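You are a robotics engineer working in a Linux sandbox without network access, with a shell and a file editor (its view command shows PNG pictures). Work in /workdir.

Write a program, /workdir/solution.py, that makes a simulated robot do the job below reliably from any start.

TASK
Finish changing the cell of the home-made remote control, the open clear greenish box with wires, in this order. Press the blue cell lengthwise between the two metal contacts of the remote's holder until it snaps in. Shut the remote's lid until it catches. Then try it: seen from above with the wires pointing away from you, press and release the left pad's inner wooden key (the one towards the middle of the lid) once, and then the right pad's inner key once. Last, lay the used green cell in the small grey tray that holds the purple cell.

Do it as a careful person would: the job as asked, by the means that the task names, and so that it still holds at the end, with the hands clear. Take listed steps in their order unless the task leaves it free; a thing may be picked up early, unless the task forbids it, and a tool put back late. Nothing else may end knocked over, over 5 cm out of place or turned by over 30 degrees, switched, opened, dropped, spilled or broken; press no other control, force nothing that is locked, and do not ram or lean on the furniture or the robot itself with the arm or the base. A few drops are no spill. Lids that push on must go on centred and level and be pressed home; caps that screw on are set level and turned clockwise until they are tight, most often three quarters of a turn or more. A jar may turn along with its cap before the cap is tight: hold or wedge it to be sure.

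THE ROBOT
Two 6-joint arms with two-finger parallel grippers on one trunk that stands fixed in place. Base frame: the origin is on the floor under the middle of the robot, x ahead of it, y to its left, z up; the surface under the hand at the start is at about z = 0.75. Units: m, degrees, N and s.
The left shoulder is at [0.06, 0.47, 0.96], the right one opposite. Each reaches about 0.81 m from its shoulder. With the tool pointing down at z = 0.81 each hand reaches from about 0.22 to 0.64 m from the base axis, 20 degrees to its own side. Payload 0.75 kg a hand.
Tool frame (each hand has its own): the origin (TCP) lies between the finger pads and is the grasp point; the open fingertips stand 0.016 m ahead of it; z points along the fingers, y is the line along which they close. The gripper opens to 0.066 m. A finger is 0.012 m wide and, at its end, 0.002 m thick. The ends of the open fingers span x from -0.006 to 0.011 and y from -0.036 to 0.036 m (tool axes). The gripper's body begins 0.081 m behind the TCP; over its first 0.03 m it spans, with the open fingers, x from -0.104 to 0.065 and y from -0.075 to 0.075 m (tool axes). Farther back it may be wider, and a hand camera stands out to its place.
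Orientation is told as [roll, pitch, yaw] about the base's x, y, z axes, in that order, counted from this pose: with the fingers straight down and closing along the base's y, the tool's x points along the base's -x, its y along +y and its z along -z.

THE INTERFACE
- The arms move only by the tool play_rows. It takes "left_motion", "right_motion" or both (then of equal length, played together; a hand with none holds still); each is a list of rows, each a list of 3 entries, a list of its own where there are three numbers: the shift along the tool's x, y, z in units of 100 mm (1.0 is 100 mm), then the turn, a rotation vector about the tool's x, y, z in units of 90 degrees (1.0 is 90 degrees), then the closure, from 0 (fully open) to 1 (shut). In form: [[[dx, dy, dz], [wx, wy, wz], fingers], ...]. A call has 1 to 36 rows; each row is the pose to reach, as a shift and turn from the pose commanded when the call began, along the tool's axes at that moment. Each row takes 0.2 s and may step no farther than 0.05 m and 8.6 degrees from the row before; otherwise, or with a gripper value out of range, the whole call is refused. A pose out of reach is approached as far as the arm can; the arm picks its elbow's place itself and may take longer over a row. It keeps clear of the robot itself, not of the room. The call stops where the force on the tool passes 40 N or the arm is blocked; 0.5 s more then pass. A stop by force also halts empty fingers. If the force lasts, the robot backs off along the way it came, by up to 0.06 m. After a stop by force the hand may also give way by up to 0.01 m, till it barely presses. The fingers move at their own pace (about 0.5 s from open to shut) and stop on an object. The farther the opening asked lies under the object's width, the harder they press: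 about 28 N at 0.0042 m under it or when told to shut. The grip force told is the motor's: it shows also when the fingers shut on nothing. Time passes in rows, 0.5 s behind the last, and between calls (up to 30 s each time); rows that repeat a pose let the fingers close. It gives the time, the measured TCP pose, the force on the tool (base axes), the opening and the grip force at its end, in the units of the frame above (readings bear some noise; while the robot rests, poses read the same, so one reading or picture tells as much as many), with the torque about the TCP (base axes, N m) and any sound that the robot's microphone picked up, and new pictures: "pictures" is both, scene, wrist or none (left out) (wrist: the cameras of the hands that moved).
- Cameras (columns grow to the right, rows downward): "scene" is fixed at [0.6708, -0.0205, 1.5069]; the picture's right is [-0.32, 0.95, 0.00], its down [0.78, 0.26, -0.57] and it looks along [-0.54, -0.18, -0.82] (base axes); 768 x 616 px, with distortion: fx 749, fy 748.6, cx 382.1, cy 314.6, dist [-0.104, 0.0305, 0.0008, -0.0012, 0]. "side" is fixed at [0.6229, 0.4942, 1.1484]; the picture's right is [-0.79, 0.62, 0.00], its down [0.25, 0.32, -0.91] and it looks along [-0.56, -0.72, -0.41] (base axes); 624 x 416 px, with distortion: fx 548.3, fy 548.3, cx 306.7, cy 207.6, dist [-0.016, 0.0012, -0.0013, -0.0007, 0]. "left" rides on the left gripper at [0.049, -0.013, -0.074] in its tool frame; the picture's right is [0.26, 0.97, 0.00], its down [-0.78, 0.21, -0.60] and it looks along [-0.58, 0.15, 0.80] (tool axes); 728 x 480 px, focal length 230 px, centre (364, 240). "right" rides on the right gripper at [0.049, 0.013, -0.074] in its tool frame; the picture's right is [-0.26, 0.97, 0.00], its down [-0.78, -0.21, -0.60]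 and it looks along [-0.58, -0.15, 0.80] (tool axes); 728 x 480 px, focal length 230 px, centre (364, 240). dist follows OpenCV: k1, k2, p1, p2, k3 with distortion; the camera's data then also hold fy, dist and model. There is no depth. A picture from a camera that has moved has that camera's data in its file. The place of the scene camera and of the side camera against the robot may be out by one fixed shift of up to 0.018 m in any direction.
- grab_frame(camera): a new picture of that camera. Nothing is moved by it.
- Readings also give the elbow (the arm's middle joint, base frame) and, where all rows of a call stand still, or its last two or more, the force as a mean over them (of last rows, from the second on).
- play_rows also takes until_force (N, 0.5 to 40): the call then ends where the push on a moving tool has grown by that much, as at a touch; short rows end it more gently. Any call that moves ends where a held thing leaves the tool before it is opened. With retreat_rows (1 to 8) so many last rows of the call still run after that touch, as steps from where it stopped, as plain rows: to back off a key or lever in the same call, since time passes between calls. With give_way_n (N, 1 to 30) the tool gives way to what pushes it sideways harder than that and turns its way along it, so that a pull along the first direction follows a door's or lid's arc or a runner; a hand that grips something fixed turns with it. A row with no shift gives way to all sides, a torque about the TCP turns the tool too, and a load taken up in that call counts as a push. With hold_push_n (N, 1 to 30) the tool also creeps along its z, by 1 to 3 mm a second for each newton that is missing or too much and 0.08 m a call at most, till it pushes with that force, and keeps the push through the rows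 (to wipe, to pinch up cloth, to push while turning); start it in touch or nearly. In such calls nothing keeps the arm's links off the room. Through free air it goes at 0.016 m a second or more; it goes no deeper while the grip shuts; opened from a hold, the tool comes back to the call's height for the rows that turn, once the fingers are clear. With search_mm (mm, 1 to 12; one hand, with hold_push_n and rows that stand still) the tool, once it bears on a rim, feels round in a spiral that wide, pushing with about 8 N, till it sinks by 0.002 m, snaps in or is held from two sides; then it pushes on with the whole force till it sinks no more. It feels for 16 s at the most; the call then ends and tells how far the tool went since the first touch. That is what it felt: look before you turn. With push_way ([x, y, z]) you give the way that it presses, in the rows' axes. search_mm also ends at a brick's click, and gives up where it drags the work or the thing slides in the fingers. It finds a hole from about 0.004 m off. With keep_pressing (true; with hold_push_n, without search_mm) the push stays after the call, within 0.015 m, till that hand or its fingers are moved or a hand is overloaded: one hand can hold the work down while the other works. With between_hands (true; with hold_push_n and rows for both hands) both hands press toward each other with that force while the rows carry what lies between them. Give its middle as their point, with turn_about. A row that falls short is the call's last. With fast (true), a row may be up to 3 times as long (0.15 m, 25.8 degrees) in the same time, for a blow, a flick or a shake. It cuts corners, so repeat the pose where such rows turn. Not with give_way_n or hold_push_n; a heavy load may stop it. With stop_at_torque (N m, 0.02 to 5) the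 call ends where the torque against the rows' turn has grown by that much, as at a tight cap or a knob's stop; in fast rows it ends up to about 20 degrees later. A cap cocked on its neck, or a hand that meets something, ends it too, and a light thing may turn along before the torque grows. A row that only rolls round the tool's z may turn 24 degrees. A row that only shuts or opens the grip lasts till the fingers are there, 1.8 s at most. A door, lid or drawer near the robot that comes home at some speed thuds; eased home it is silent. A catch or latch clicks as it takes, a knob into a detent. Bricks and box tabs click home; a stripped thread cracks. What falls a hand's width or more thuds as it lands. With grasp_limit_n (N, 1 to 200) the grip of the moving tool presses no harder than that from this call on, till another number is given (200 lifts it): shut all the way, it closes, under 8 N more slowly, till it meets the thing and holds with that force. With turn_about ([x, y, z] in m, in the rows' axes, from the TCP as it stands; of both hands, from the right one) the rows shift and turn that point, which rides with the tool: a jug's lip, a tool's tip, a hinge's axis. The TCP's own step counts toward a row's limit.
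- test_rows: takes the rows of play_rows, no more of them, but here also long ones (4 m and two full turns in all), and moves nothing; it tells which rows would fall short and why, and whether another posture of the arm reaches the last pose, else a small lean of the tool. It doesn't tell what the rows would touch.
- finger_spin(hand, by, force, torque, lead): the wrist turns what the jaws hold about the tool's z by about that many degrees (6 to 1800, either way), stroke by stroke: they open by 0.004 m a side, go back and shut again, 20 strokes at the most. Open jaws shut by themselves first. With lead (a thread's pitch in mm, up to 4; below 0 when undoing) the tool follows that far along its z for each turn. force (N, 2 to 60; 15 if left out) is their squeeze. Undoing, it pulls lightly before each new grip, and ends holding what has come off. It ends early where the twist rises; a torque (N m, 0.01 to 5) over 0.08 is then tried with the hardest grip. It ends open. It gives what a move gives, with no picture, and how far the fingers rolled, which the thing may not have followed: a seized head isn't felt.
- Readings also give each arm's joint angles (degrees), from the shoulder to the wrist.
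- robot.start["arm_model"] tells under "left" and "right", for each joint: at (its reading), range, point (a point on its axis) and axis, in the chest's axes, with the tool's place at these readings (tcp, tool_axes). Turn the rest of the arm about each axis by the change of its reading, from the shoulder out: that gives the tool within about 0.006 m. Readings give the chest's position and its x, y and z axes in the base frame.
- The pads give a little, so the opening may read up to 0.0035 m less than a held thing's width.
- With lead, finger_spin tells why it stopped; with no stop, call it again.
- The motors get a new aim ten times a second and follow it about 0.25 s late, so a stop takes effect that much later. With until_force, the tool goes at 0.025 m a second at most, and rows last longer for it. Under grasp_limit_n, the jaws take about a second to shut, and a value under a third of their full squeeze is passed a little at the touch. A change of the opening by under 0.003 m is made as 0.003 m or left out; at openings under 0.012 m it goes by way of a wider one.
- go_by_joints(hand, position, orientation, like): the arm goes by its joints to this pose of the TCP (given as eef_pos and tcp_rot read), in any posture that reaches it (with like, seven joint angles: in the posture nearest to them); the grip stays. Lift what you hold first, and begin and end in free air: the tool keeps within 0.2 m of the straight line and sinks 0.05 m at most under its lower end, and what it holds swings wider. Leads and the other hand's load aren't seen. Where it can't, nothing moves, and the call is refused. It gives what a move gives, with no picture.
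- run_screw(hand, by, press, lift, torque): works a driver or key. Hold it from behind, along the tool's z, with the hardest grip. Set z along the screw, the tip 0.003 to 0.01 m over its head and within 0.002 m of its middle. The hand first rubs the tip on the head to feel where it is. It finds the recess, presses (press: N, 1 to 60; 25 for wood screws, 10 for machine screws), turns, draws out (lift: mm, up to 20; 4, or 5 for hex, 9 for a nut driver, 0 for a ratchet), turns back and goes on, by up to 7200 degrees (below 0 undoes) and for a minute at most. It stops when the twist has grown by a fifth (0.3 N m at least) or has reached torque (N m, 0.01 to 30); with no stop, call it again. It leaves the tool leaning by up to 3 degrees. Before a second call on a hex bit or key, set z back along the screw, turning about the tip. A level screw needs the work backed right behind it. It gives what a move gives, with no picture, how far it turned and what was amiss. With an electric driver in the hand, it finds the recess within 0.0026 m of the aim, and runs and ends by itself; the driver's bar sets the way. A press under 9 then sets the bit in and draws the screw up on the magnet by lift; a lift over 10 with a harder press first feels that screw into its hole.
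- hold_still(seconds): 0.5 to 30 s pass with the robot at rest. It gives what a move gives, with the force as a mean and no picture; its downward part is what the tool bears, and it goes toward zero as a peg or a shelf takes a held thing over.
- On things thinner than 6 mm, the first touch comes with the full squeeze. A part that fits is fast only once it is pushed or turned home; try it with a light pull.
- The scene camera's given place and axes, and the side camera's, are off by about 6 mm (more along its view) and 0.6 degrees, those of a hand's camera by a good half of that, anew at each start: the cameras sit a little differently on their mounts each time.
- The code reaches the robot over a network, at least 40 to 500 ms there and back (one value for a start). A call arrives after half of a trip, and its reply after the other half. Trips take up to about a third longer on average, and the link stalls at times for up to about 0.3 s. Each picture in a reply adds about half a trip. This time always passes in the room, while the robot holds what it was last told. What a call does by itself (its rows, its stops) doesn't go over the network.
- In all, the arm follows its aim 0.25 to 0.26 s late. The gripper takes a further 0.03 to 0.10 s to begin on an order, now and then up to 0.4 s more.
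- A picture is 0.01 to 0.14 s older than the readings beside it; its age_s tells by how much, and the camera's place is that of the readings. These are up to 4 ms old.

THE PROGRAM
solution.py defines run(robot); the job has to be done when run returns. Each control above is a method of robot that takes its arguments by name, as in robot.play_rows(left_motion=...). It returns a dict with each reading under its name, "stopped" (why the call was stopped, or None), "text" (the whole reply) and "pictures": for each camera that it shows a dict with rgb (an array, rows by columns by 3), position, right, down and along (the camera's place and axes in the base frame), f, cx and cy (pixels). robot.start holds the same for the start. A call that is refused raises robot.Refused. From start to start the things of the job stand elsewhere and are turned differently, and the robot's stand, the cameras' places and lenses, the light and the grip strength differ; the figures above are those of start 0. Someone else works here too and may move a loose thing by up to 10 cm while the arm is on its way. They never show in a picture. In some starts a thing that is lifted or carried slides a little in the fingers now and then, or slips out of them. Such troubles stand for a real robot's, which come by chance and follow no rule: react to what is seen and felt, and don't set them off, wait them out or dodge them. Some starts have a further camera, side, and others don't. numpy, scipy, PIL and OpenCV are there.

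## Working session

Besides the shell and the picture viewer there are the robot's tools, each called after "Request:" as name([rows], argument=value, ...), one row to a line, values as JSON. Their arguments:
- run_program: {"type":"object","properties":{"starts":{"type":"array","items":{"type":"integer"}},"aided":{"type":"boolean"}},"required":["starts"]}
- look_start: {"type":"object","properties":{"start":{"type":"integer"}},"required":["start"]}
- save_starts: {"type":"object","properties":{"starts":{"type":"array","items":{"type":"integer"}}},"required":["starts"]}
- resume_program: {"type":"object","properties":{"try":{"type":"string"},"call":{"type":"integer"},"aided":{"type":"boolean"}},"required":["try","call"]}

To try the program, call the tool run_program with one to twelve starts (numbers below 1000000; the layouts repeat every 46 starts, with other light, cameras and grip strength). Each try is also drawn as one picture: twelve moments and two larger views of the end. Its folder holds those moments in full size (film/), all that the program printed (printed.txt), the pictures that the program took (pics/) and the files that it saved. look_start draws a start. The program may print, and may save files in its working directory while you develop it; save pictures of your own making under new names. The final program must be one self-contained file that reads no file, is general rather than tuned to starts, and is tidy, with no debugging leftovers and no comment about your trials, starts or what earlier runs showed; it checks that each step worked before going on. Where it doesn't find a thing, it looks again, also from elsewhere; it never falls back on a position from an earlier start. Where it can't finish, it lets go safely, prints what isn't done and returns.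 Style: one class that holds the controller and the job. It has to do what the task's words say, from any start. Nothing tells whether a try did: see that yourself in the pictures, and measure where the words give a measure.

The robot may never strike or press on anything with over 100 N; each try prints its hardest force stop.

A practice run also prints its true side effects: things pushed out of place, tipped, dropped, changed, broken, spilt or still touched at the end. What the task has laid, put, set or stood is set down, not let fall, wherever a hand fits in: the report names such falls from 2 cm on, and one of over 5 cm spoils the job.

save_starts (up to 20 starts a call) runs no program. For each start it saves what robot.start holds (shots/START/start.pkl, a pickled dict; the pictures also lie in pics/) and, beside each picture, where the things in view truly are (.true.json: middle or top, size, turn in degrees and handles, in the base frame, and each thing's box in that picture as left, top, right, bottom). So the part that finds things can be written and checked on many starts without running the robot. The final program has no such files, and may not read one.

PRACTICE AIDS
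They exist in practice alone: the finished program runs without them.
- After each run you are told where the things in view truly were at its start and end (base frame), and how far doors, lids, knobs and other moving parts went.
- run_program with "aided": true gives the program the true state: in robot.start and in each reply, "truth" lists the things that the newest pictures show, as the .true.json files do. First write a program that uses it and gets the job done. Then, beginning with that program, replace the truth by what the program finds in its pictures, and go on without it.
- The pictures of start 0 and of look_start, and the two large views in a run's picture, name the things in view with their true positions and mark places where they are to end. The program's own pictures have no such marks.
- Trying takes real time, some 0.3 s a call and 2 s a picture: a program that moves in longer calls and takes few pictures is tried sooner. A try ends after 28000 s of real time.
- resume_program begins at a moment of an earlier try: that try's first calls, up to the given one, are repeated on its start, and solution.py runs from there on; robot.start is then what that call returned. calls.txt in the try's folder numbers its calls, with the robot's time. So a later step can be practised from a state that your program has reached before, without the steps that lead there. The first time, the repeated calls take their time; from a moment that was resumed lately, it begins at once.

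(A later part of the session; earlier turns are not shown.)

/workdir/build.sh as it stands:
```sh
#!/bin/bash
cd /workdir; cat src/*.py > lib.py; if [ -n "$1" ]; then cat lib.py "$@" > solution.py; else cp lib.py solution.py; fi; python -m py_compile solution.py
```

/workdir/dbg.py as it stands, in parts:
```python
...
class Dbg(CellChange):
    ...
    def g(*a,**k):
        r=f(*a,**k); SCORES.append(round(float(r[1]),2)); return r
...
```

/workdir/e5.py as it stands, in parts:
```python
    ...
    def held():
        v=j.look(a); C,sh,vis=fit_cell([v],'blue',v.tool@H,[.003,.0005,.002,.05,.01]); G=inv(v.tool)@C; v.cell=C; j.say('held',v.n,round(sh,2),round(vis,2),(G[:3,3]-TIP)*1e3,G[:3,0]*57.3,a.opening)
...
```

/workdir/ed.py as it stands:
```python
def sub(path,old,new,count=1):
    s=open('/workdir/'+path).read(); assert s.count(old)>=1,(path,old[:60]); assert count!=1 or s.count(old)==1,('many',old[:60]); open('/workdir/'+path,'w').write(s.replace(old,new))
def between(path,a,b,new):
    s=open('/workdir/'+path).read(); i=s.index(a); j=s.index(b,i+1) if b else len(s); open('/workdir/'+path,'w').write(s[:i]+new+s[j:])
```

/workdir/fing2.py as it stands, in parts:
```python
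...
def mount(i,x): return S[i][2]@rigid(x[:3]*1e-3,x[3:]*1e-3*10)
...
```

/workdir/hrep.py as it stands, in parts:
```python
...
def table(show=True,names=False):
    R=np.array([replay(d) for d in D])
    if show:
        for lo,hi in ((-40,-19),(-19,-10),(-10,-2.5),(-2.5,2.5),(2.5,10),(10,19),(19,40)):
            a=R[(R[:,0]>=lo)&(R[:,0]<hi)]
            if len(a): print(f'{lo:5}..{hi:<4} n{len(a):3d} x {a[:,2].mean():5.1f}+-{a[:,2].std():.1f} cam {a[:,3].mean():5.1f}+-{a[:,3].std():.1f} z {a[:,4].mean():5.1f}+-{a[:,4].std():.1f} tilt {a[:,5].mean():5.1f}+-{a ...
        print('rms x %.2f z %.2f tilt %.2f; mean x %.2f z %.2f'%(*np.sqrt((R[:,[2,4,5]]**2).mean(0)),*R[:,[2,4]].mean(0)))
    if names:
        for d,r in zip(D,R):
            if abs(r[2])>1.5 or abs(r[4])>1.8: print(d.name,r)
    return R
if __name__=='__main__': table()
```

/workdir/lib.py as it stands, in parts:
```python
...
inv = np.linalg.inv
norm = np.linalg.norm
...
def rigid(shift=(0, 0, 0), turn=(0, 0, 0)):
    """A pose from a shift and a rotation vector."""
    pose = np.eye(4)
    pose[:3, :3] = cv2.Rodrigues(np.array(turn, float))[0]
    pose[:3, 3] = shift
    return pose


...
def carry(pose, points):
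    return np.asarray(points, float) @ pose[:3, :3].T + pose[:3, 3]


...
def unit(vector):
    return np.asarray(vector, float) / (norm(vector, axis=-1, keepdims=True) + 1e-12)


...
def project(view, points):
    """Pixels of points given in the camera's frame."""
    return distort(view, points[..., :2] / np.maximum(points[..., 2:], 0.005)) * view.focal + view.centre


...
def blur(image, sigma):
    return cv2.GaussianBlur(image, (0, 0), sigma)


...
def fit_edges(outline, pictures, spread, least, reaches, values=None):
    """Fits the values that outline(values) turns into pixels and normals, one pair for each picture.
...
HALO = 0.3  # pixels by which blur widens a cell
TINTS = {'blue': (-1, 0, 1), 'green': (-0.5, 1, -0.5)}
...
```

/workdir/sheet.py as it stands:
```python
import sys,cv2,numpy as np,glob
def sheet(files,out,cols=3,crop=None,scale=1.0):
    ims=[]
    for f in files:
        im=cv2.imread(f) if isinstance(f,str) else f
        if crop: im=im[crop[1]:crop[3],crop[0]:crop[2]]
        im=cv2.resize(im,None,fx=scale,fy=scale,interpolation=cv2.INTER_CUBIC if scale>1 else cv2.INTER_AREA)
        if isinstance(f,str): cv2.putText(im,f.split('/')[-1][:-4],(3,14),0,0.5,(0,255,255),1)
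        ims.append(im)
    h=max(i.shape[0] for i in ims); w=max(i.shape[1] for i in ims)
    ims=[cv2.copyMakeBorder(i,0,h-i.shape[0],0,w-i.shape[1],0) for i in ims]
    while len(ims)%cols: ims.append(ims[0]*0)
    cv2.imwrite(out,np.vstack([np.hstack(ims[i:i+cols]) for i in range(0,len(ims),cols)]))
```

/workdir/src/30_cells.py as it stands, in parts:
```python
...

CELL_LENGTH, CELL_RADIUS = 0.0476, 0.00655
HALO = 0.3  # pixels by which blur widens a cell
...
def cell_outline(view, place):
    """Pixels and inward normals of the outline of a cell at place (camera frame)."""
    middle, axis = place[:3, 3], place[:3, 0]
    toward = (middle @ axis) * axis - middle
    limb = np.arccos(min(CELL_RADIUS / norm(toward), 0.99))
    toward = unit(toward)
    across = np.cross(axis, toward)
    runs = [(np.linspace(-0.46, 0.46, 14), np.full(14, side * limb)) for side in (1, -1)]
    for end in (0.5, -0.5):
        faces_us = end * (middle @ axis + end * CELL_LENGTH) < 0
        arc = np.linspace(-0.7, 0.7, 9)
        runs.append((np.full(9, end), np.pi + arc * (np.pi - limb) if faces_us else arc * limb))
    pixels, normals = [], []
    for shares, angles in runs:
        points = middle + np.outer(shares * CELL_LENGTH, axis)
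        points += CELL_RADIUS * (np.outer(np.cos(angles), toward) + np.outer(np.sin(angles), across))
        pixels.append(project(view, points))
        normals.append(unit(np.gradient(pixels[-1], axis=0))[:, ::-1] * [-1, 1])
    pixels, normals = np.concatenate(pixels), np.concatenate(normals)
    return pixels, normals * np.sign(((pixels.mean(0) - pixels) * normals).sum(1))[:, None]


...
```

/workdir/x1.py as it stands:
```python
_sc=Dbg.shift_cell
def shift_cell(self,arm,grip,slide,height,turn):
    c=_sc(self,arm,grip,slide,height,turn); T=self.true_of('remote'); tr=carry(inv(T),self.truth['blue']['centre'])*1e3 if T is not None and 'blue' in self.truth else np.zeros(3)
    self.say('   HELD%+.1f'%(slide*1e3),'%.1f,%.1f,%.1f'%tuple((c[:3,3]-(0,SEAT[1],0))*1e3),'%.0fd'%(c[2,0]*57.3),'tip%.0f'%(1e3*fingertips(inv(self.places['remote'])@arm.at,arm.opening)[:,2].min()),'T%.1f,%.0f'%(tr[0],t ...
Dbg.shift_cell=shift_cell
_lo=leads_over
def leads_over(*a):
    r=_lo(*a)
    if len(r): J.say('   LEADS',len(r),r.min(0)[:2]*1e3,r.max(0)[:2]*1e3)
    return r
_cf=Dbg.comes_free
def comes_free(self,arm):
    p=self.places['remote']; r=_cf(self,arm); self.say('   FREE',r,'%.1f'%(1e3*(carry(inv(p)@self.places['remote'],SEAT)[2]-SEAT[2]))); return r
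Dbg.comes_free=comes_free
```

```bash
cd /workdir && OMP_NUM_THREADS=1 python -c "
from hrep import *
table(False,True)
print([d.name for d in D if d.name[4:] in ('187','210','206','482','170')])
"; grep -E "held|cell\[" runs/077_start187/log.txt | head -14 | cut -c1-220
```

```text
058_66 [ 5.  -1.   0.6 -0.6 -1.9  0.3]
058_69 [ 1.3 -1.   0.7 -0.7 -1.8 -2.2]
058_71 [-21.3  -1.   -2.    2.   -0.   -7.3]
058_75 [-29.8  -1.   -3.7   3.7   0.4 -16.3]
068_117 [-23.9  -1.   -2.8   2.8   0.4  -6.1]
068_78 [-1.5  1.  -2.2 -2.2 -1.  -2.6]
071_99 [ 13.3  -1.   -0.5   0.5   2.7 -16.3]
075_158 [-0.8 -1.   1.  -1.  -1.9  0.1]
075_159 [-14.3   1.    1.7   1.7   0.   -2. ]
075_163 [-21.7  -1.   -2.8   2.8   1.   -1.3]
075_163 [-22.   -1.   -2.7   2.7   0.8  -1.1]
076_205 [-12.7   1.    1.6   1.6   0.2 -28.2]
076_207 [-0.1 -1.   0.5 -0.5 -2.3 -8.9]
076_209 [-18.9  -1.   -2.    2.   -0.2 -16.3]
077_167 [-23.9  -1.   -2.9   2.9   0.5  -2.5]
077_170 [-4.1  1.  -3.7 -3.7 -2.4 -4.5]
077_184 [-2.   1.  -1.8 -1.8 -0.5 -5.2]
077_185 [-23.4  -1.   -2.1   2.1   0.4  -4.7]
078_189 [-1.4  1.  -1.5 -1.5 -0.9 -3.7]
078_196 [ 5.1  1.  -1.2 -1.2 -2.1  1.2]
079_307 [-25.1   1.    2.3   2.3   0.4 -37.6]
079_307 [-23.4   1.    1.6   1.6   0.2 -47.7]
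080_213 [-23.1  -1.   -3.4   3.4   0.1 -16.1]
081_210 [-12.    1.   -2.2  -2.2  -1.  -11.5]
088_645 [-12.2  -1.   -3.5   3.5   0.4  -2.8]
088_650 [ -9.4  -1.   -2.5   2.5   0.7 -23.2]
088_669 [-15.   -1.    2.6  -2.6   0.5 -57.5]
088_673 [-15.1  -1.   -2.8   2.8   0.4  -4.1]
['077_170', '080_210', '081_210']
     held 12 [0.62, 1.0] 0.0125 [ 2.8 -0.3 -7.4] 9.4 taken [ 2.8 -0.3 -7.4] 9.4
     held 19 [0.76] 0.0125 [-0.8 -0.  -5.7] 14.0 taken [-1.5 -0.  -4.7] 14.8
   24 left remote [0.73] 0.1s d[ 0.4 -1.5 -0. ] tip[ 1.   3.6 36.8] cell[ 0.5  4.5 41.8] [ 0.5 10.3] true[-2.8  2.3 45. ] lid 122 rc [568 149] 6
   25 left remote [0.67] 0.2s d[ 0.3 -0.1  0.3] tip[  2.6 -21.4  27.3] cell[  1.5 -20.4  32.2] [-0.1 13.9] true[ -1.3 -22.   34. ] lid 122 rc [568 149] 6
   26 left remote [0.65] 0.1s d[-0.  -0.  -0.2] tip[  4.8 -24.3  22.7] cell[  3.9 -23.1  27.5] [-0.2 14.1] true[  1.5 -24.3  29. ] lid 122 rc [568 149] 6
   27 left remote [0.64] 0.1s d[ 0.2 -0.   0.1] tip[  4.9 -23.   14.1] cell[  4.6 -22.   19.2] [-0.2 12.1] true[  1.7 -22.3  21. ] lid 122 rc [568 149] 6
   28 left remote [0.63] 0.1s d[ 0.  -0.3  0.1] tip[  5.4 -23.1  15.6] cell[  4.8 -22.1  20.7] [-0.2 12.8] true[  1.7 -22.3  22. ] lid 122 rc [568 149] 6
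   29 left remote [0.64] 0.1s d[-0.7 -0.2 -0. ] tip[  1.5 -23.7  15. ] cell[  1.5 -22.8  20. ] [-0.2 11.3] true[ -1.5 -24.   22. ] lid 122 rc [567 149] 6
   30 left remote [0.65] 0.1s d[-3.2 -0.8 -0.6] tip[  2.2 -22.7  13.5] cell[  1.9 -21.8  18.5] [ 1.8 10.3] true[ -1.5 -21.9  20. ] lid 122 rc [564 148] 4
   31 left remote [0.72] 0.1s d[-3.9  1.9  0.4] tip[ 3.3 -2.4 37.8] cell[ 1.9 -1.9 43. ] [ 0.8 11.6] true[ 0.8 -4.  45. ] lid 123 rc [560 149] 3
   32 left remote [0.66] 0.1s d[ 0.2 -0.   0.1] tip[  2.7 -21.3  28.2] cell[  1.5 -20.8  33. ] [ 0.2 14. ] true[ -0.2 -22.   34. ] lid 123 rc [560 149] 3
   33 left remote [0.65] 0.1s d[-0.  -0.3 -0.1] tip[  5.  -22.6  22.7] cell[  4.1 -22.1  27.5] [-0.1 13.4] true[  1.8 -22.1  29. ] lid 123 rc [560 149] 3
   34 left remote [0.63] 0.1s d[ 0.   0.1 -0.2] tip[  5.7 -23.7  17. ] cell[  4.7 -23.1  21.9] [-0.3 13. ] true[  2.8 -23.2  23. ] lid 123 rc [560 149] 3
   35 left remote [0.65] 0.1s d[0.  0.  0.2] tip[  2.1 -22.7  16.2] cell[  1.8 -22.3  20.9] [-0.4 11.1] true[ -1.2 -22.   22. ] lid 123 rc [560 149] 3
```

```bash
cd /workdir && cat > hvar.py <<'E'
from hrep import *
import hrep
PAR=dict(L=47.6,R=6.55,Rend=6.55,Rd=4.6,mode='outer',Lface=47.6,close=0.002,arc=0.7)
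def outline(view, place):
    L,R=PAR['L']/1e3,PAR['R']/1e3
    middle, axis = place[:3, 3], place[:3, 0]
    toward = (middle @ axis) * axis - middle
    limb = np.arccos(min(R / norm(toward), 0.99))
    toward = unit(toward)
    across = np.cross(axis, toward)
    runs = [(np.linspace(-0.46, 0.46, 14)*L, np.full(14, side * limb),R) for side in (1, -1)]
    for end in (0.5, -0.5):
        faces_us = end * (middle @ axis + end * L) < 0
        arc = np.linspace(-PAR['arc'], PAR['arc'], 9)
        hid=(np.full(9,end*L),arc*limb,PAR['Rend']/1e3)
        outer=(np.full(9,end*L),np.pi + arc * (np.pi - limb),PAR['Rend']/1e3)
        disc=(np.full(9,end*PAR['Lface']/1e3),arc*limb,PAR['Rd']/1e3)
        if PAR['mode']=='outer': runs.append(outer if faces_us else hid)
        elif PAR['mode']=='disc': runs.append(disc if faces_us else hid)
        else: runs+=[outer,disc] if faces_us else [hid,hid]
    pixels, normals = [], []
    for along, angles, r in runs:
        points = middle + np.outer(along, axis) + r * (np.outer(np.cos(angles), toward) + np.outer(np.sin(angles), across))
        pixels.append(project(view, points))
        normals.append(unit(np.gradient(pixels[-1], axis=0))[:, ::-1] * [-1, 1])
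    pixels, normals = np.concatenate(pixels), np.concatenate(normals)
    return pixels, normals * np.sign(((pixels.mean(0) - pixels) * normals).sum(1))[:, None]
def fit(views, colour, guess, spread, reaches=(8, 5, 3, 2, 2)):
    spread=list(spread)
    if spread[2]==0.007: spread[3]=PAR.get('tilt',0.06)
    def pose(values): return guess @ rigid(values[:3], (0, *values[3:5]))
    def out(values):
        lines = [outline(view, inv(view.pose) @ pose(values)) for view in views]
        return [(pixels - (PAR.get('halo',HALO) + values[5]) * inward, inward) for pixels, inward in lines]
    def without_print(view):
        size = 1 + 2 * round(PAR['close'] * view.focal[0] / norm(guess[:3, 3] - view.pose[:3, 3]))
        return cv2.morphologyEx(blur(view.rgb @ np.float32(TINTS[colour]), 0.7), cv2.MORPH_CLOSE, np.ones((size, size)))
    pictures = [(without_print(view), view.free) for view in views]
    values, share, visible = fit_edges(out, pictures, np.array([*spread, PAR.get('hs',HALO)]), 3.5, reaches)
    return pose(values), share, visible
lib.cell_outline=outline; lib.fit_cell=fit
BASE=dict(PAR)
def go(arg):
    import io,contextlib
    PAR.clear(); PAR.update(BASE); PAR.update(eval('dict(%s)'%arg)); s=io.StringIO()
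    with contextlib.redirect_stdout(s): table()
    return arg+'\n'+'\n'.join(l.split(' tilt')[0] if not l.startswith('rms') else l for l in s.getvalue().split('\n'))
if __name__=='__main__':
    from multiprocessing import Pool
    for r in Pool(2).imap(go,sys.argv[1:]): print(r,end='')
E
export OMP_NUM_THREADS=1 OPENBLAS_NUM_THREADS=1; time python hvar.py "mode='disc',close=0.001" "mode='both'" "close=0.004" "close=0.004,L=48.2,R=6.8,Rend=6.8" "mode='disc',close=0.001,Lface=48.8" "close=0.004,tilt=0.15"
```

```text
mode='disc',close=0.001
  -40..-19  n 10 x  -2.1+-2.6 cam   3.2+-0.7 z   0.6+-0.3
  -19..-10  n  5 x  -2.7+-3.5 cam   4.0+-1.8 z   0.3+-0.4
  -10..-2.5 n 11 x   2.0+-1.7 cam   2.5+-0.9 z   0.5+-0.3
 -2.5..2.5  n 54 x   0.6+-1.8 cam   1.7+-0.7 z   1.0+-0.7
  2.5..10   n 25 x   0.1+-1.4 cam   1.2+-0.6 z   0.8+-0.6
   10..19   n 19 x  -0.2+-0.7 cam   0.4+-0.6 z   1.0+-0.6
   19..40   n  7 x  -0.6+-0.3 cam  -0.2+-0.6 z   0.8+-0.5
rms x 2.01 z 1.06 tilt 26.95; mean x 0.10 z 0.85
mode='both'
  -40..-19  n 11 x  -1.0+-2.1 cam   2.1+-0.9 z   0.1+-0.5
  -19..-10  n  5 x  -0.4+-2.5 cam   2.5+-0.3 z   0.6+-0.4
  -10..-2.5 n  5 x  -0.3+-1.5 cam   0.7+-1.3 z  -0.5+-1.7
 -2.5..2.5  n 32 x  -0.6+-2.4 cam  -0.2+-2.5 z  -1.2+-2.3
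  2.5..10   n 38 x  -0.3+-0.9 cam   0.6+-0.7 z  -1.0+-1.1
   10..19   n 33 x   0.0+-0.7 cam   0.4+-0.6 z  -0.9+-2.0
   19..40   n  7 x  -0.6+-0.3 cam  -0.2+-0.6 z   0.7+-0.5
rms x 1.64 z 1.91 tilt 27.56; mean x -0.36 z -0.77
close=0.004
  -40..-19  n 11 x  -1.7+-1.7 cam   2.3+-0.6 z   0.2+-0.4
  -19..-10  n  7 x  -0.1+-2.5 cam   0.5+-2.4 z   0.0+-0.7
  -10..-2.5 n 18 x  -0.3+-1.3 cam   0.0+-1.3 z  -0.5+-0.7
 -2.5..2.5  n 51 x   0.1+-0.8 cam  -0.3+-0.7 z  -0.9+-0.8
  2.5..10   n 18 x   0.0+-0.7 cam   0.1+-0.6 z  -0.8+-0.7
   10..19   n 20 x  -0.2+-0.6 cam   0.3+-0.6 z   0.4+-0.8
   19..40   n  6 x  -0.5+-0.3 cam  -0.1+-0.6 z   0.8+-0.5
rms x 1.19 z 1.03 tilt 27.09; mean x -0.21 z -0.40
close=0.004,L=48.2,R=6.8,Rend=6.8
  -40..-19  n 11 x  -0.2+-0.5 cam   0.1+-0.5 z  -1.0+-0.5
  -19..-10  n  5 x  -0.3+-0.6 cam   0.1+-0.7 z  -1.2+-0.2
  -10..-2.5 n 14 x  -1.3+-1.4 cam  -1.2+-1.5 z  -2.2+-0.7
 -2.5..2.5  n 54 x  -0.4+-1.6 cam  -1.2+-1.2 z  -2.7+-0.8
  2.5..10   n 20 x   0.3+-0.6 cam  -0.2+-0.7 z  -2.7+-0.9
   10..19   n 21 x  -0.2+-0.6 cam   0.4+-0.5 z  -1.2+-0.6
   19..40   n  6 x  -0.5+-0.4 cam   0.1+-0.6 z  -0.6+-0.5
rms x 1.34 z 2.37 tilt 27.10; mean x -0.35 z -2.12
mode='disc',close=0.001,Lface=48.8
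  -40..-19  n  9 x  -1.7+-2.4 cam   2.9+-0.7 z   0.7+-0.3
  -19..-10  n  6 x  -3.2+-3.6 cam   4.2+-2.3 z   0.2+-0.5
  -10..-2.5 n 13 x   1.5+-1.4 cam   1.8+-0.9 z   0.5+-0.4
 -2.5..2.5  n 59 x   0.3+-1.3 cam   1.1+-0.7 z   0.5+-0.7
  2.5..10   n 19 x   0.1+-0.8 cam   0.6+-0.5 z   0.1+-0.6
   10..19   n 18 x  -0.3+-0.5 cam   0.2+-0.5 z   0.6+-0.7
   19..40   n  7 x  -0.6+-0.3 cam  -0.2+-0.6 z   0.8+-0.5
rms x 1.73 z 0.79 tilt 26.95; mean x -0.04 z 0.48
close=0.004,tilt=0.15
  -40..-19  n 11 x  -1.8+-1.8 cam   2.5+-0.5 z   0.3+-0.5
  -19..-10  n  9 x  -1.0+-1.9 cam   1.0+-1.8 z   0.2+-0.6
  -10..-2.5 n 26 x  -0.0+-1.1 cam  -0.1+-1.1 z  -0.3+-0.7
 -2.5..2.5  n 44 x   0.1+-0.7 cam  -0.1+-0.7 z  -0.5+-0.7
  2.5..10   n 19 x   0.2+-0.5 cam   0.2+-0.5 z  -0.4+-0.7
   10..19   n 16 x  -0.4+-0.5 cam   0.2+-0.6 z   0.8+-0.7
   19..40   n  6 x  -0.5+-0.3 cam  -0.1+-0.6 z   0.9+-0.4
rms x 1.16 z 0.84 tilt 26.90; mean x -0.24 z -0.11
real	1m10.968s
user	2m12.375s
sys	0m0.210s
```

```bash
cd /workdir && cat > v1.py <<'E'
from hrep import *
from sheet import sheet
S=[]
for d in D:
    c=d.inhand[-1]; S.append((np.sign(c[0,0]),np.degrees(np.arcsin(c[2,0]*np.sign(c[0,0]))),d))
ims=[]
for side in (1,-1):
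    G=sorted([s for s in S if s[0]==side],key=lambda s:s[1])
    for want in (-25,-22,-14,-11,-6,-3,0,1,5):
        k=int(np.argmin([abs(g[1]-want) for g in G])); s,p,d=G.pop(k); v=d.held[0]; C=v.mount@d.inhand[0]
        e=project(v,carry(C,np.array([[s*0.024,0,0]])))[0].astype(int); x0,y0=max(0,e[0]-24),max(0,e[1]-22)
        rgb=v.rgb[y0:y0+48,x0:x0+48].astype(np.float32); t=np.clip(rgb@np.float32((-1,0,1))*2,0,255)
        im=np.vstack([np.clip(rgb[...,::-1]*1.5,0,255),np.dstack([t]*3)]).astype(np.uint8); im=cv2.resize(im,None,fx=3,fy=3,interpolation=cv2.INTER_CUBIC)
        cv2.putText(im,'%+d %.0f'%(s,p),(2,12),0,.45,(0,255,255),1); ims.append(im)
sheet(ims,'v/a.png',9)
E
python v1.py
```

```text
(no output)
```

View /workdir/v/a.png

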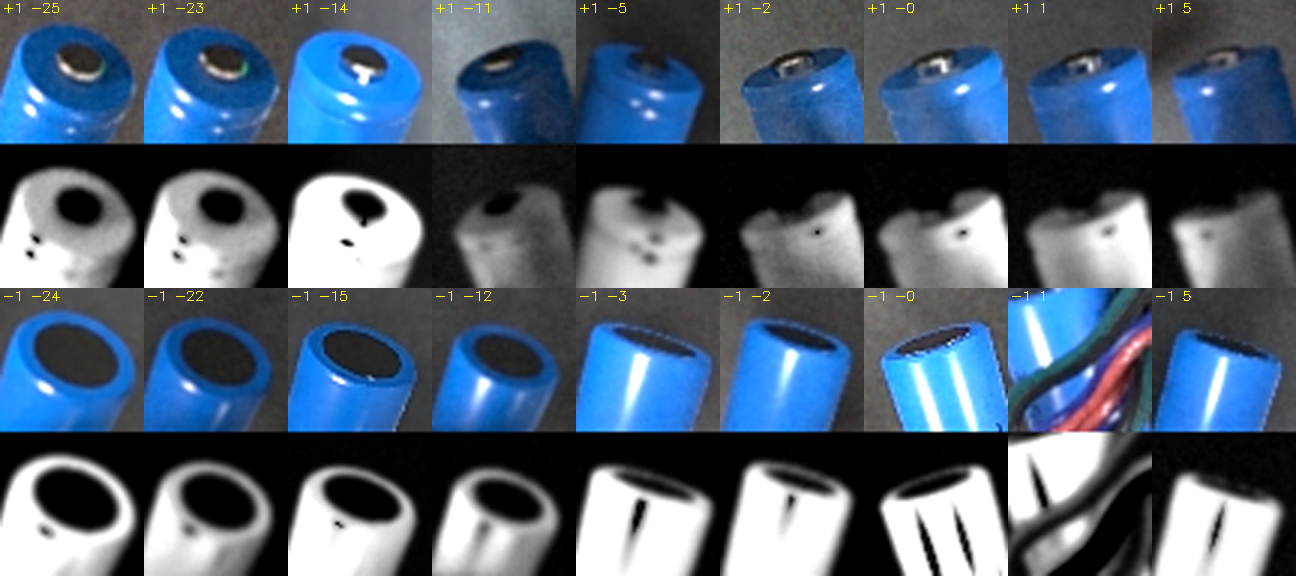

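```bash
cd /workdir && python - <<'E'
from ed import sub
sub('hvar.py',"        elif PAR['mode']=='disc'","        elif PAR['mode']=='ends':\n            wings=np.r_[-np.linspace(0.7,PAR.get('w',0.3),4),np.linspace(PAR.get('w',0.3),0.7,5)]\n            runs.append(hid if not faces_us else disc if end<0 else (outer[0],np.pi+wings*(np.pi-limb),outer[2]))\n        elif PAR['mode']=='disc'")
sub('hrep.py',"""        for lo,hi in ((-40,-19),(-19,-10),(-10,-2.5),(-2.5,2.5),(2.5,10),(10,19),(19,40)):
            a=R[(R[:,0]>=lo)&(R[:,0]<hi)]
            if len(a): print(f'{lo:5}..{hi:<4} n{len(a):3d} x {a[:,2].mean():5.1f}+-{a[:,2].std():.1f} cam {a[:,3].mean():5.1f}+-{a[:,3].std():.1f} z {a[:,4].mean():5.1f}+-{a[:,4].std():.1f} tilt {a[:,5].mean():5.1f}+-{a[:,5].std():.1f}')
        print('rms x %.2f z %.2f tilt %.2f; mean x %.2f z %.2f'%(*np.sqrt((R[:,[2,4,5]]**2).mean(0)),*R[:,[2,4]].mean(0)))""",
"""        P=np.array([np.degrees(np.arcsin(d.inhand[-1][2,0]*np.sign(d.inhand[-1][0,0]))) for d in D])
        for lo,hi in ((-40,-19),(-19,-8),(-8,3),(3,10),(10,40)):
            o=f'{lo:4}..{hi:<3}'
            for s in (1,-1):
                a=R[(P>=lo)&(P<hi)&(R[:,1]==s)]
                o+=f' |n{len(a):2d} x{a[:,2].mean():5.1f}~{a[:,2].std():.1f} z{a[:,4].mean():5.1f}~{a[:,4].std():.1f}' if len(a) else ' |'
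            print(o)
        print('std x %.2f z %.2f; mean x %.2f z %.2f; max %.1f %.1f'%(*R[:,[2,4]].std(0),*R[:,[2,4]].mean(0),*np.abs(R[:,[2,4]]-R[:,[2,4]].mean(0)).max(0)))""")
E
export OMP_NUM_THREADS=1 OPENBLAS_NUM_THREADS=1; time python hvar.py "" "mode='ends',close=0.001,L=48.4,Lface=48.4,R=6.7,Rend=6.7,Rd=4.9" "mode='ends',close=0.0005,L=48.4,Lface=48.4,R=6.7,Rend=6.7,Rd=4.9" "mode='ends',close=0.001,L=48.2,Lface=48.6,R=6.8,Rend=6.5,Rd=4.9"
```

```text
 -40..-19 |n 2 x  2.0~0.4 z  0.3~0.1 |n 8 x -2.8~0.5 z  0.4~0.3
 -19..-8  |n 6 x -0.3~1.4 z -0.4~0.4 |n 5 x -1.6~2.2 z  0.4~0.3
  -8..3   |n46 x  0.1~1.0 z -0.5~0.6 |n24 x  0.3~0.4 z -1.1~0.6
   3..10  |n 9 x  0.2~0.6 z -0.9~0.6 |n 5 x -0.2~0.5 z -0.7~0.9
  10..40  |n18 x -0.1~0.5 z  0.4~0.6 |n 8 x -0.9~0.3 z  1.2~0.6
std x 1.20 z 0.85; mean x -0.19 z -0.29; max 3.5 2.9
mode='ends',close=0.001,L=48.4,Lface=48.4,R=6.7,Rend=6.7,Rd=4.9
 -40..-19 |n 2 x  0.4~0.3 z -0.5~0.1 |n 8 x -1.8~0.3 z -0.2~0.3
 -19..-8  |n 6 x -0.8~0.7 z -1.2~0.3 |n 5 x -1.3~0.7 z -0.6~0.2
  -8..3   |n46 x -0.5~0.9 z -1.5~0.6 |n24 x -1.0~0.4 z -0.7~0.5
   3..10  |n 9 x  0.0~0.6 z -2.1~0.4 |n 5 x -0.9~0.4 z -0.5~0.5
  10..40  |n18 x -0.1~0.4 z -1.2~0.5 |n 8 x -1.0~0.2 z -0.3~0.5
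std x 0.81 z 0.75; mean x -0.63 z -1.10; max 2.3 2.2
mode='ends',close=0.0005,L=48.4,Lface=48.4,R=6.7,Rend=6.7,Rd=4.9
 -40..-19 |n 2 x  0.5~0.3 z -0.5~0.1 |n 8 x -1.9~0.4 z -0.1~0.3
 -19..-8  |n 6 x -0.7~0.6 z -1.2~0.3 |n 5 x -1.3~0.7 z -0.6~0.2
  -8..3   |n46 x -0.5~0.9 z -1.5~0.6 |n24 x -0.9~0.4 z -0.7~0.6
   3..10  |n 9 x  0.0~0.6 z -2.1~0.4 |n 5 x -0.9~0.4 z -0.5~0.4
  10..40  |n18 x -0.1~0.4 z -1.1~0.5 |n 8 x -1.0~0.2 z -0.2~0.5
std x 0.80 z 0.73; mean x -0.62 z -1.08; max 2.0 2.1
mode='ends',close=0.001,L=48.2,Lface=48.6,R=6.8,Rend=6.5,Rd=4.9
 -40..-19 |n 2 x  0.4~0.4 z -0.6~0.1 |n 8 x -0.8~0.5 z -0.5~0.4
 -19..-8  |n 6 x -0.8~0.7 z -1.4~0.3 |n 5 x -0.4~0.7 z -1.1~0.2
  -8..3   |n46 x -0.4~1.0 z -1.6~0.6 |n24 x -0.7~0.4 z -1.0~0.7
   3..10  |n 9 x  0.2~0.6 z -1.8~0.5 |n 5 x -0.7~0.4 z -0.8~0.5
  10..40  |n18 x -0.1~0.4 z -0.7~0.5 |n 8 x -0.9~0.2 z -0.0~0.4
std x 0.77 z 0.74; mean x -0.44 z -1.14; max 2.3 2.0
real	0m58.719s
user	1m40.117s
sys	0m0.278s
```

```bash
cd /workdir && python - <<'E'
from ed import sub
sub('hvar.py',"        elif PAR['mode']=='ends':","        elif PAR['mode']=='wings':\n            wings=np.r_[-np.linspace(PAR['w2'],PAR['w'],4),np.linspace(PAR['w'],PAR['w2'],5)]\n            runs.append(hid if not faces_us else (outer[0],np.pi+wings*(np.pi-limb),outer[2]))\n        elif PAR['mode']=='ends':")
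sub('hvar.py',"        return cv2.morphologyEx(blur(view.rgb @ np.float32(TINTS[colour]), 0.7), cv2.MORPH_CLOSE, np.ones((size, size)))",
"""        im=blur(view.rgb @ np.float32(TINTS[colour]), 0.7)
        if PAR.get('sqrt'): im=PAR['sqrt']*np.arcsinh(np.maximum(im,0)/PAR['sqrt'])*PAR.get('gain',1)
        if PAR.get('big'):
            size = 1 + 2 * round(PAR['big'] * view.focal[0] / norm(guess[:3, 3] - view.pose[:3, 3]))
            return cv2.morphologyEx(im, cv2.MORPH_CLOSE, cv2.getStructuringElement(cv2.MORPH_ELLIPSE,(size,size)))
        return cv2.morphologyEx(im, cv2.MORPH_CLOSE, np.ones((size, size)))""")
E
export OMP_NUM_THREADS=1 OPENBLAS_NUM_THREADS=1; time python hvar.py "mode='wings',w=0.55,w2=0.8,L=48,R=6.7,Rend=6.7" "mode='wings',w=0.5,w2=0.7,L=48,R=6.7,Rend=6.7,close=0.004" "big=0.005,sqrt=20,gain=1.5,L=48.6,R=6.9,Rend=6.9" "big=0.005,sqrt=10,gain=2,L=48.8,R=7,Rend=7,mode='wings',w=0.3,w2=0.75"
```

```text
mode='wings',w=0.55,w2=0.8,L=48,R=6.7,Rend=6.7
 -40..-19 |n 2 x  0.6~0.4 z -0.4~0.2 |n 8 x -0.8~0.5 z -0.5~0.3
 -19..-8  |n 6 x -1.4~1.0 z -1.4~0.4 |n 5 x -0.6~0.6 z -0.7~0.2
  -8..3   |n46 x -0.7~3.4 z -1.4~1.1 |n24 x -0.4~0.4 z -0.8~0.5
   3..10  |n 9 x  0.3~0.4 z -1.4~0.4 |n 5 x -0.5~0.3 z -0.5~0.6
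  10..40  |n18 x -0.0~0.4 z -0.6~0.6 |n 8 x -0.9~0.3 z  0.1~0.5
std x 2.11 z 0.91; mean x -0.50 z -0.96; max 22.7 7.1
mode='wings',w=0.5,w2=0.7,L=48,R=6.7,Rend=6.7,close=0.004
 -40..-19 |n 2 x  0.6~0.4 z -0.4~0.2 |n 8 x -0.9~0.3 z -0.4~0.3
 -19..-8  |n 6 x -1.4~1.2 z -1.4~0.4 |n 5 x -0.4~1.4 z -0.7~0.3
  -8..3   |n46 x -0.2~0.8 z -1.3~0.6 |n24 x -0.3~0.5 z -1.0~0.6
   3..10  |n 9 x  0.3~0.5 z -1.5~0.4 |n 5 x -0.6~0.4 z -0.6~0.7
  10..40  |n18 x -0.0~0.4 z -0.7~0.6 |n 8 x -0.9~0.3 z  0.1~0.5
std x 0.79 z 0.68; mean x -0.33 z -1.00; max 3.3 2.2
big=0.005,sqrt=20,gain=1.5,L=48.6,R=6.9,Rend=6.9
 -40..-19 |n 2 x  0.5~0.4 z -0.1~0.0 |n 8 x -0.6~0.6 z -0.4~0.6
 -19..-8  |n 6 x -1.3~1.8 z -1.3~0.9 |n 5 x  0.3~2.5 z -0.4~1.0
  -8..3   |n46 x -0.3~1.0 z -1.1~1.3 |n24 x  0.5~0.9 z -1.5~1.1
   3..10  |n 9 x  0.1~0.6 z -1.6~0.3 |n 5 x -0.1~0.6 z -1.0~1.3
  10..40  |n18 x  0.0~0.4 z -0.8~0.6 |n 8 x -0.8~0.3 z  0.2~0.7
std x 1.09 z 1.13; mean x -0.15 z -1.02; max 4.6 6.5
big=0.005,sqrt=10,gain=2,L=48.8,R=7,Rend=7,mode='wings',w=0.3,w2=0.75
 -40..-19 |n 2 x  0.4~0.4 z -0.2~0.1 |n 8 x -0.5~0.5 z -0.2~0.4
 -19..-8  |n 6 x -1.2~1.4 z -1.3~0.9 |n 5 x -0.2~1.1 z -0.5~0.7
  -8..3   |n46 x -0.2~0.7 z -1.2~0.8 |n24 x -0.1~0.5 z -0.8~0.5
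   3..10  |n 9 x  0.2~0.4 z -1.5~0.5 |n 5 x -0.2~0.4 z -0.6~1.0
  10..40  |n18 x -0.0~0.4 z -0.9~0.6 |n 8 x -0.8~0.3 z  0.0~0.9
std x 0.71 z 0.79; mean x -0.21 z -0.90; max 2.6 3.0
real	0m52.410s
user	1m39.838s
sys	0m0.254s
```

```bash
cd /workdir && python - <<'E'
from ed import sub
sub('hvar.py',"            wings=np.r_[-np.linspace(PAR['w2'],PAR['w'],4),np.linspace(PAR['w'],PAR['w2'],5)]\n            runs.append(hid if not faces_us else (outer[0],np.pi+wings*(np.pi-limb),outer[2]))\n",
"""            for s in (1,-1):
                a=np.pi+s*np.linspace(PAR['w'],PAR['w2'],5)*(np.pi-limb) if faces_us else s*np.linspace(0.08,0.7,5)*limb
                runs.append((np.full(5,end*(PAR['Lface']/1e3 if faces_us else L)+PAR.get('off',0)/1e3),a,PAR['Rend']/1e3))
""")
sub('hrep.py',"    return R\nif","        \n    return R\nif")
sub('hrep.py',"    if names:\n","    if show: print('   ',*[f'{d.name}:{r[2]:.1f},{r[4]:.1f}' for d,r in zip(D,R) if abs(r[2]-np.median(R[:,2]))>1.7 or abs(r[4]-np.median(R[:,4]))>1.8][:9])\n    if names:\n")
E
export OMP_NUM_THREADS=1 OPENBLAS_NUM_THREADS=1; B="mode='wings',L=47.8,R=6.7,Rend=6.7"; time python hvar.py "$B,Lface=47.8,w=0.55,w2=0.8" "$B,Lface=47.8,w=0.5,w2=0.75" "$B,Lface=47.8,w=0.45,w2=0.7" "$B,Lface=47.8,w=0.5,w2=0.75,close=0.003"
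```

```text
mode='wings',L=47.8,R=6.7,Rend=6.7,Lface=47.8,w=0.55,w2=0.8
 -40..-19 |n 2 x  0.8~0.4 z -0.3~0.1 |n 8 x -1.1~0.5 z -0.3~0.3
 -19..-8  |n 6 x -0.9~0.8 z -1.3~0.4 |n 5 x -0.9~0.6 z -0.6~0.2
  -8..3   |n46 x  0.0~0.7 z -1.0~0.6 |n24 x -0.6~0.4 z -0.6~0.5
   3..10  |n 9 x  0.4~0.4 z -1.1~0.5 |n 5 x -0.6~0.3 z -0.2~0.6
  10..40  |n18 x -0.0~0.4 z -0.2~0.5 |n 8 x -0.9~0.3 z  0.4~0.4
std x 0.70 z 0.67; mean x -0.28 z -0.67; max 1.8 1.8
    058_75:-2.0,-0.2 071_99:-0.7,1.2 081_210:-2.1,-1.8
mode='wings',L=47.8,R=6.7,Rend=6.7,Lface=47.8,w=0.5,w2=0.75
 -40..-19 |n 2 x  0.8~0.5 z -0.4~0.1 |n 8 x -1.2~0.4 z -0.3~0.3
 -19..-8  |n 6 x -0.9~0.8 z -1.2~0.4 |n 5 x -0.8~0.9 z -0.5~0.3
  -8..3   |n46 x  0.0~0.8 z -1.0~0.6 |n24 x -0.5~0.4 z -0.7~0.6
   3..10  |n 9 x  0.4~0.4 z -1.2~0.5 |n 5 x -0.7~0.3 z -0.4~0.8
  10..40  |n18 x -0.0~0.4 z -0.2~0.5 |n 8 x -1.0~0.3 z  0.4~0.5
std x 0.77 z 0.69; mean x -0.28 z -0.67; max 2.7 2.1
    058_75:-2.0,-0.2 071_99:-0.8,1.4 077_170:-3.0,-2.4 081_210:-2.1,-1.7
mode='wings',L=47.8,R=6.7,Rend=6.7,Lface=47.8,w=0.45,w2=0.7
 -40..-19 |n 2 x  0.7~0.4 z -0.4~0.1 |n 8 x -1.3~0.5 z -0.3~0.3
 -19..-8  |n 6 x -1.2~1.4 z -1.3~0.5 |n 5 x -0.7~1.3 z -0.5~0.3
  -8..3   |n46 x  0.0~0.8 z -1.0~0.6 |n24 x -0.4~0.5 z -0.8~0.6
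   3..10  |n 9 x  0.4~0.5 z -1.2~0.5 |n 5 x -0.7~0.4 z -0.4~0.8
  10..40  |n18 x -0.0~0.4 z -0.2~0.5 |n 8 x -1.0~0.3 z  0.4~0.4
std x 0.85 z 0.69; mean x -0.29 z -0.72; max 3.3 2.0
    058_75:-2.1,-0.2 071_99:-0.8,1.3 077_170:-2.1,-1.4 080_210:-2.2,-1.1 081_210:-3.6,-2.1 088_645:-2.0,-0.4 088_669:1.7,-0.1
mode='wings',L=47.8,R=6.7,Rend=6.7,Lface=47.8,w=0.5,w2=0.75,close=0.003
 -40..-19 |n 2 x  0.8~0.4 z -0.4~0.1 |n 8 x -1.1~0.4 z -0.3~0.3
 -19..-8  |n 6 x -1.0~1.0 z -1.3~0.4 |n 5 x -0.8~0.9 z -0.6~0.3
  -8..3   |n46 x  0.0~0.7 z -1.0~0.6 |n24 x -0.5~0.4 z -0.7~0.5
   3..10  |n 9 x  0.4~0.4 z -1.2~0.5 |n 5 x -0.7~0.3 z -0.3~0.7
  10..40  |n18 x -0.0~0.4 z -0.3~0.5 |n 8 x -1.0~0.3 z  0.4~0.4
std x 0.75 z 0.67; mean x -0.28 z -0.72; max 2.3 2.0
    058_75:-1.9,-0.2 071_99:-0.8,1.3 077_170:-1.9,-1.3 081_210:-2.6,-1.8 088_645:-1.9,-0.5
real	0m54.975s
user	1m47.911s
sys	0m0.175s
```

```bash
cd /workdir && export OMP_NUM_THREADS=1 OPENBLAS_NUM_THREADS=1; B="mode='wings'"; time python hvar.py "$B,L=47.8,R=6.7,Rend=6.7,Lface=47.8,w=0.6,w2=0.85" "$B,L=47.6,R=6.75,Rend=6.75,Lface=47.6,w=0.55,w2=0.8" "$B,L=47.6,R=6.75,Rend=6.75,Lface=47.6,w=0.58,w2=0.82,tilt=0.1" "$B,L=47.6,R=6.75,Rend=6.75,Lface=47.6,w=0.55,w2=0.8,hs=0.6"
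```

```text
mode='wings',L=47.8,R=6.7,Rend=6.7,Lface=47.8,w=0.6,w2=0.85
 -40..-19 |n 2 x  0.8~0.4 z -0.3~0.1 |n 8 x -1.0~0.5 z -0.3~0.3
 -19..-8  |n 6 x -0.9~0.7 z -1.3~0.3 |n 5 x -0.8~0.6 z -0.6~0.2
  -8..3   |n46 x -0.0~0.6 z -1.1~0.6 |n24 x -0.6~0.3 z -0.6~0.5
   3..10  |n 9 x  0.3~0.4 z -1.1~0.5 |n 5 x -0.6~0.3 z -0.2~0.6
  10..40  |n18 x -0.0~0.4 z -0.2~0.5 |n 8 x -0.9~0.3 z  0.4~0.4
std x 0.66 z 0.68; mean x -0.29 z -0.68; max 1.7 1.9
    071_99:-0.7,1.3
mode='wings',L=47.6,R=6.75,Rend=6.75,Lface=47.6,w=0.55,w2=0.8
 -40..-19 |n 2 x  0.6~0.4 z -0.5~0.2 |n 8 x -0.8~0.4 z -0.5~0.3
 -19..-8  |n 6 x -1.0~0.7 z -1.5~0.4 |n 5 x -0.7~0.6 z -0.8~0.2
  -8..3   |n46 x  0.1~0.7 z -1.1~0.6 |n24 x -0.6~0.4 z -0.7~0.6
   3..10  |n 9 x  0.5~0.4 z -1.0~0.5 |n 5 x -0.7~0.3 z -0.2~0.7
  10..40  |n18 x  0.0~0.5 z -0.0~0.5 |n 8 x -1.0~0.3 z  0.6~0.4
std x 0.71 z 0.74; mean x -0.26 z -0.68; max 2.0 2.0
    071_99:-0.8,1.3 081_210:-2.2,-1.9
mode='wings',L=47.6,R=6.75,Rend=6.75,Lface=47.6,w=0.58,w2=0.82,tilt=0.1
 -40..-19 |n 2 x  0.6~0.4 z -0.5~0.2 |n 8 x -0.8~0.4 z -0.5~0.3
 -19..-8  |n 6 x -1.0~0.6 z -1.4~0.3 |n 5 x -0.8~0.6 z -0.7~0.3
  -8..3   |n46 x  0.1~0.6 z -1.0~0.6 |n24 x -0.7~0.4 z -0.4~0.7
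   3..10  |n 9 x  0.4~0.4 z -1.0~0.6 |n 5 x -0.7~0.3 z -0.1~0.6
  10..40  |n18 x -0.0~0.5 z  0.1~0.5 |n 8 x -1.0~0.3 z  0.6~0.4
std x 0.69 z 0.75; mean x -0.29 z -0.58; max 1.6 2.4
    071_99:-0.8,1.3 079_445:0.7,1.2 081_491:-1.3,1.8
mode='wings',L=47.6,R=6.75,Rend=6.75,Lface=47.6,w=0.55,w2=0.8,hs=0.6
 -40..-19 |n 2 x  0.9~0.5 z -0.3~0.2 |n 8 x -1.2~0.6 z -0.3~0.3
 -19..-8  |n 6 x -0.8~1.0 z -1.2~0.6 |n 5 x -1.0~0.7 z -0.5~0.4
  -8..3   |n46 x  0.2~0.7 z -0.8~0.7 |n24 x -0.8~0.4 z -0.2~0.6
   3..10  |n 9 x  0.5~0.4 z -0.8~0.6 |n 5 x -0.9~0.3 z  0.4~0.9
  10..40  |n18 x -0.0~0.5 z  0.3~0.6 |n 8 x -0.9~0.3 z  1.2~0.5
std x 0.80 z 0.87; mean x -0.25 z -0.35; max 2.0 2.4
    054_16:-0.7,1.7 058_75:-2.3,-0.1 071_99:-0.8,2.0 075_154:-0.6,1.5 081_210:-2.1,-1.9 088_660:-1.2,2.0
real	0m57.230s
user	1m52.503s
sys	0m0.189s
```

```bash
cd /workdir && export OMP_NUM_THREADS=1 OPENBLAS_NUM_THREADS=1; B="mode='wings',w=0.6,w2=0.85"; python hvar.py "$B,L=47.8,R=6.7,Rend=6.7,Lface=47.8,hs=0.15" "$B,L=47.7,R=6.68,Rend=6.68,Lface=47.7,hs=0.2"
python - <<'E'
from ed import sub
p='src/30_cells.py'
sub(p,"CELL_LENGTH, CELL_RADIUS = 0.0476, 0.00655","CELL_LENGTH, CELL_RADIUS = 0.0477, 0.00668")
sub(p,'''    """Pixels and inward normals of the outline of a cell at place (camera frame)."""''','''    """Pixels and inward normals of the outline of a cell at place (camera frame).

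    Of an end that faces the camera only the flanks count, since its bare metal would pass for the edge in between.
    """''')
sub(p,'''        arc = np.linspace(-0.7, 0.7, 9)
        runs.append((np.full(9, end), np.pi + arc * (np.pi - limb) if faces_us else arc * limb))
''','''        arc = np.pi - np.linspace(0.6, 0.85, 5) * (np.pi - limb) if faces_us else np.linspace(0.08, 0.7, 5) * limb
        runs += [(np.full(5, end), side * arc) for side in (1, -1)]
''')
E
cat old/src_085/*.py > lib_old.py; ./build.sh dbg.py x1.py
```

```text
mode='wings',w=0.6,w2=0.85,L=47.8,R=6.7,Rend=6.7,Lface=47.8,hs=0.15
 -40..-19 |n 2 x  0.6~0.4 z -0.4~0.1 |n 8 x -0.9~0.4 z -0.4~0.3
 -19..-8  |n 6 x -0.9~0.6 z -1.3~0.3 |n 5 x -0.7~0.6 z -0.7~0.2
  -8..3   |n46 x -0.1~0.6 z -1.1~0.6 |n24 x -0.5~0.3 z -0.7~0.5
   3..10  |n 9 x  0.3~0.4 z -1.2~0.5 |n 5 x -0.6~0.3 z -0.4~0.4
  10..40  |n18 x -0.0~0.4 z -0.3~0.5 |n 8 x -1.0~0.3 z  0.2~0.4
std x 0.63 z 0.62; mean x -0.29 z -0.76; max 1.5 1.8
    071_99:-0.7,1.0
mode='wings',w=0.6,w2=0.85,L=47.7,R=6.68,Rend=6.68,Lface=47.7,hs=0.2
 -40..-19 |n 2 x  0.9~0.4 z -0.2~0.1 |n 8 x -1.1~0.5 z -0.3~0.3
 -19..-8  |n 6 x -0.7~0.6 z -1.1~0.3 |n 5 x -1.0~0.6 z -0.5~0.2
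  -8..3   |n46 x  0.1~0.6 z -0.9~0.6 |n24 x -0.6~0.3 z -0.5~0.5
   3..10  |n 9 x  0.4~0.3 z -0.9~0.5 |n 5 x -0.7~0.3 z -0.2~0.5
  10..40  |n18 x -0.0~0.4 z -0.1~0.5 |n 8 x -0.9~0.3 z  0.5~0.4
std x 0.68 z 0.64; mean x -0.28 z -0.54; max 1.7 1.9
    071_99:-0.7,1.3
```

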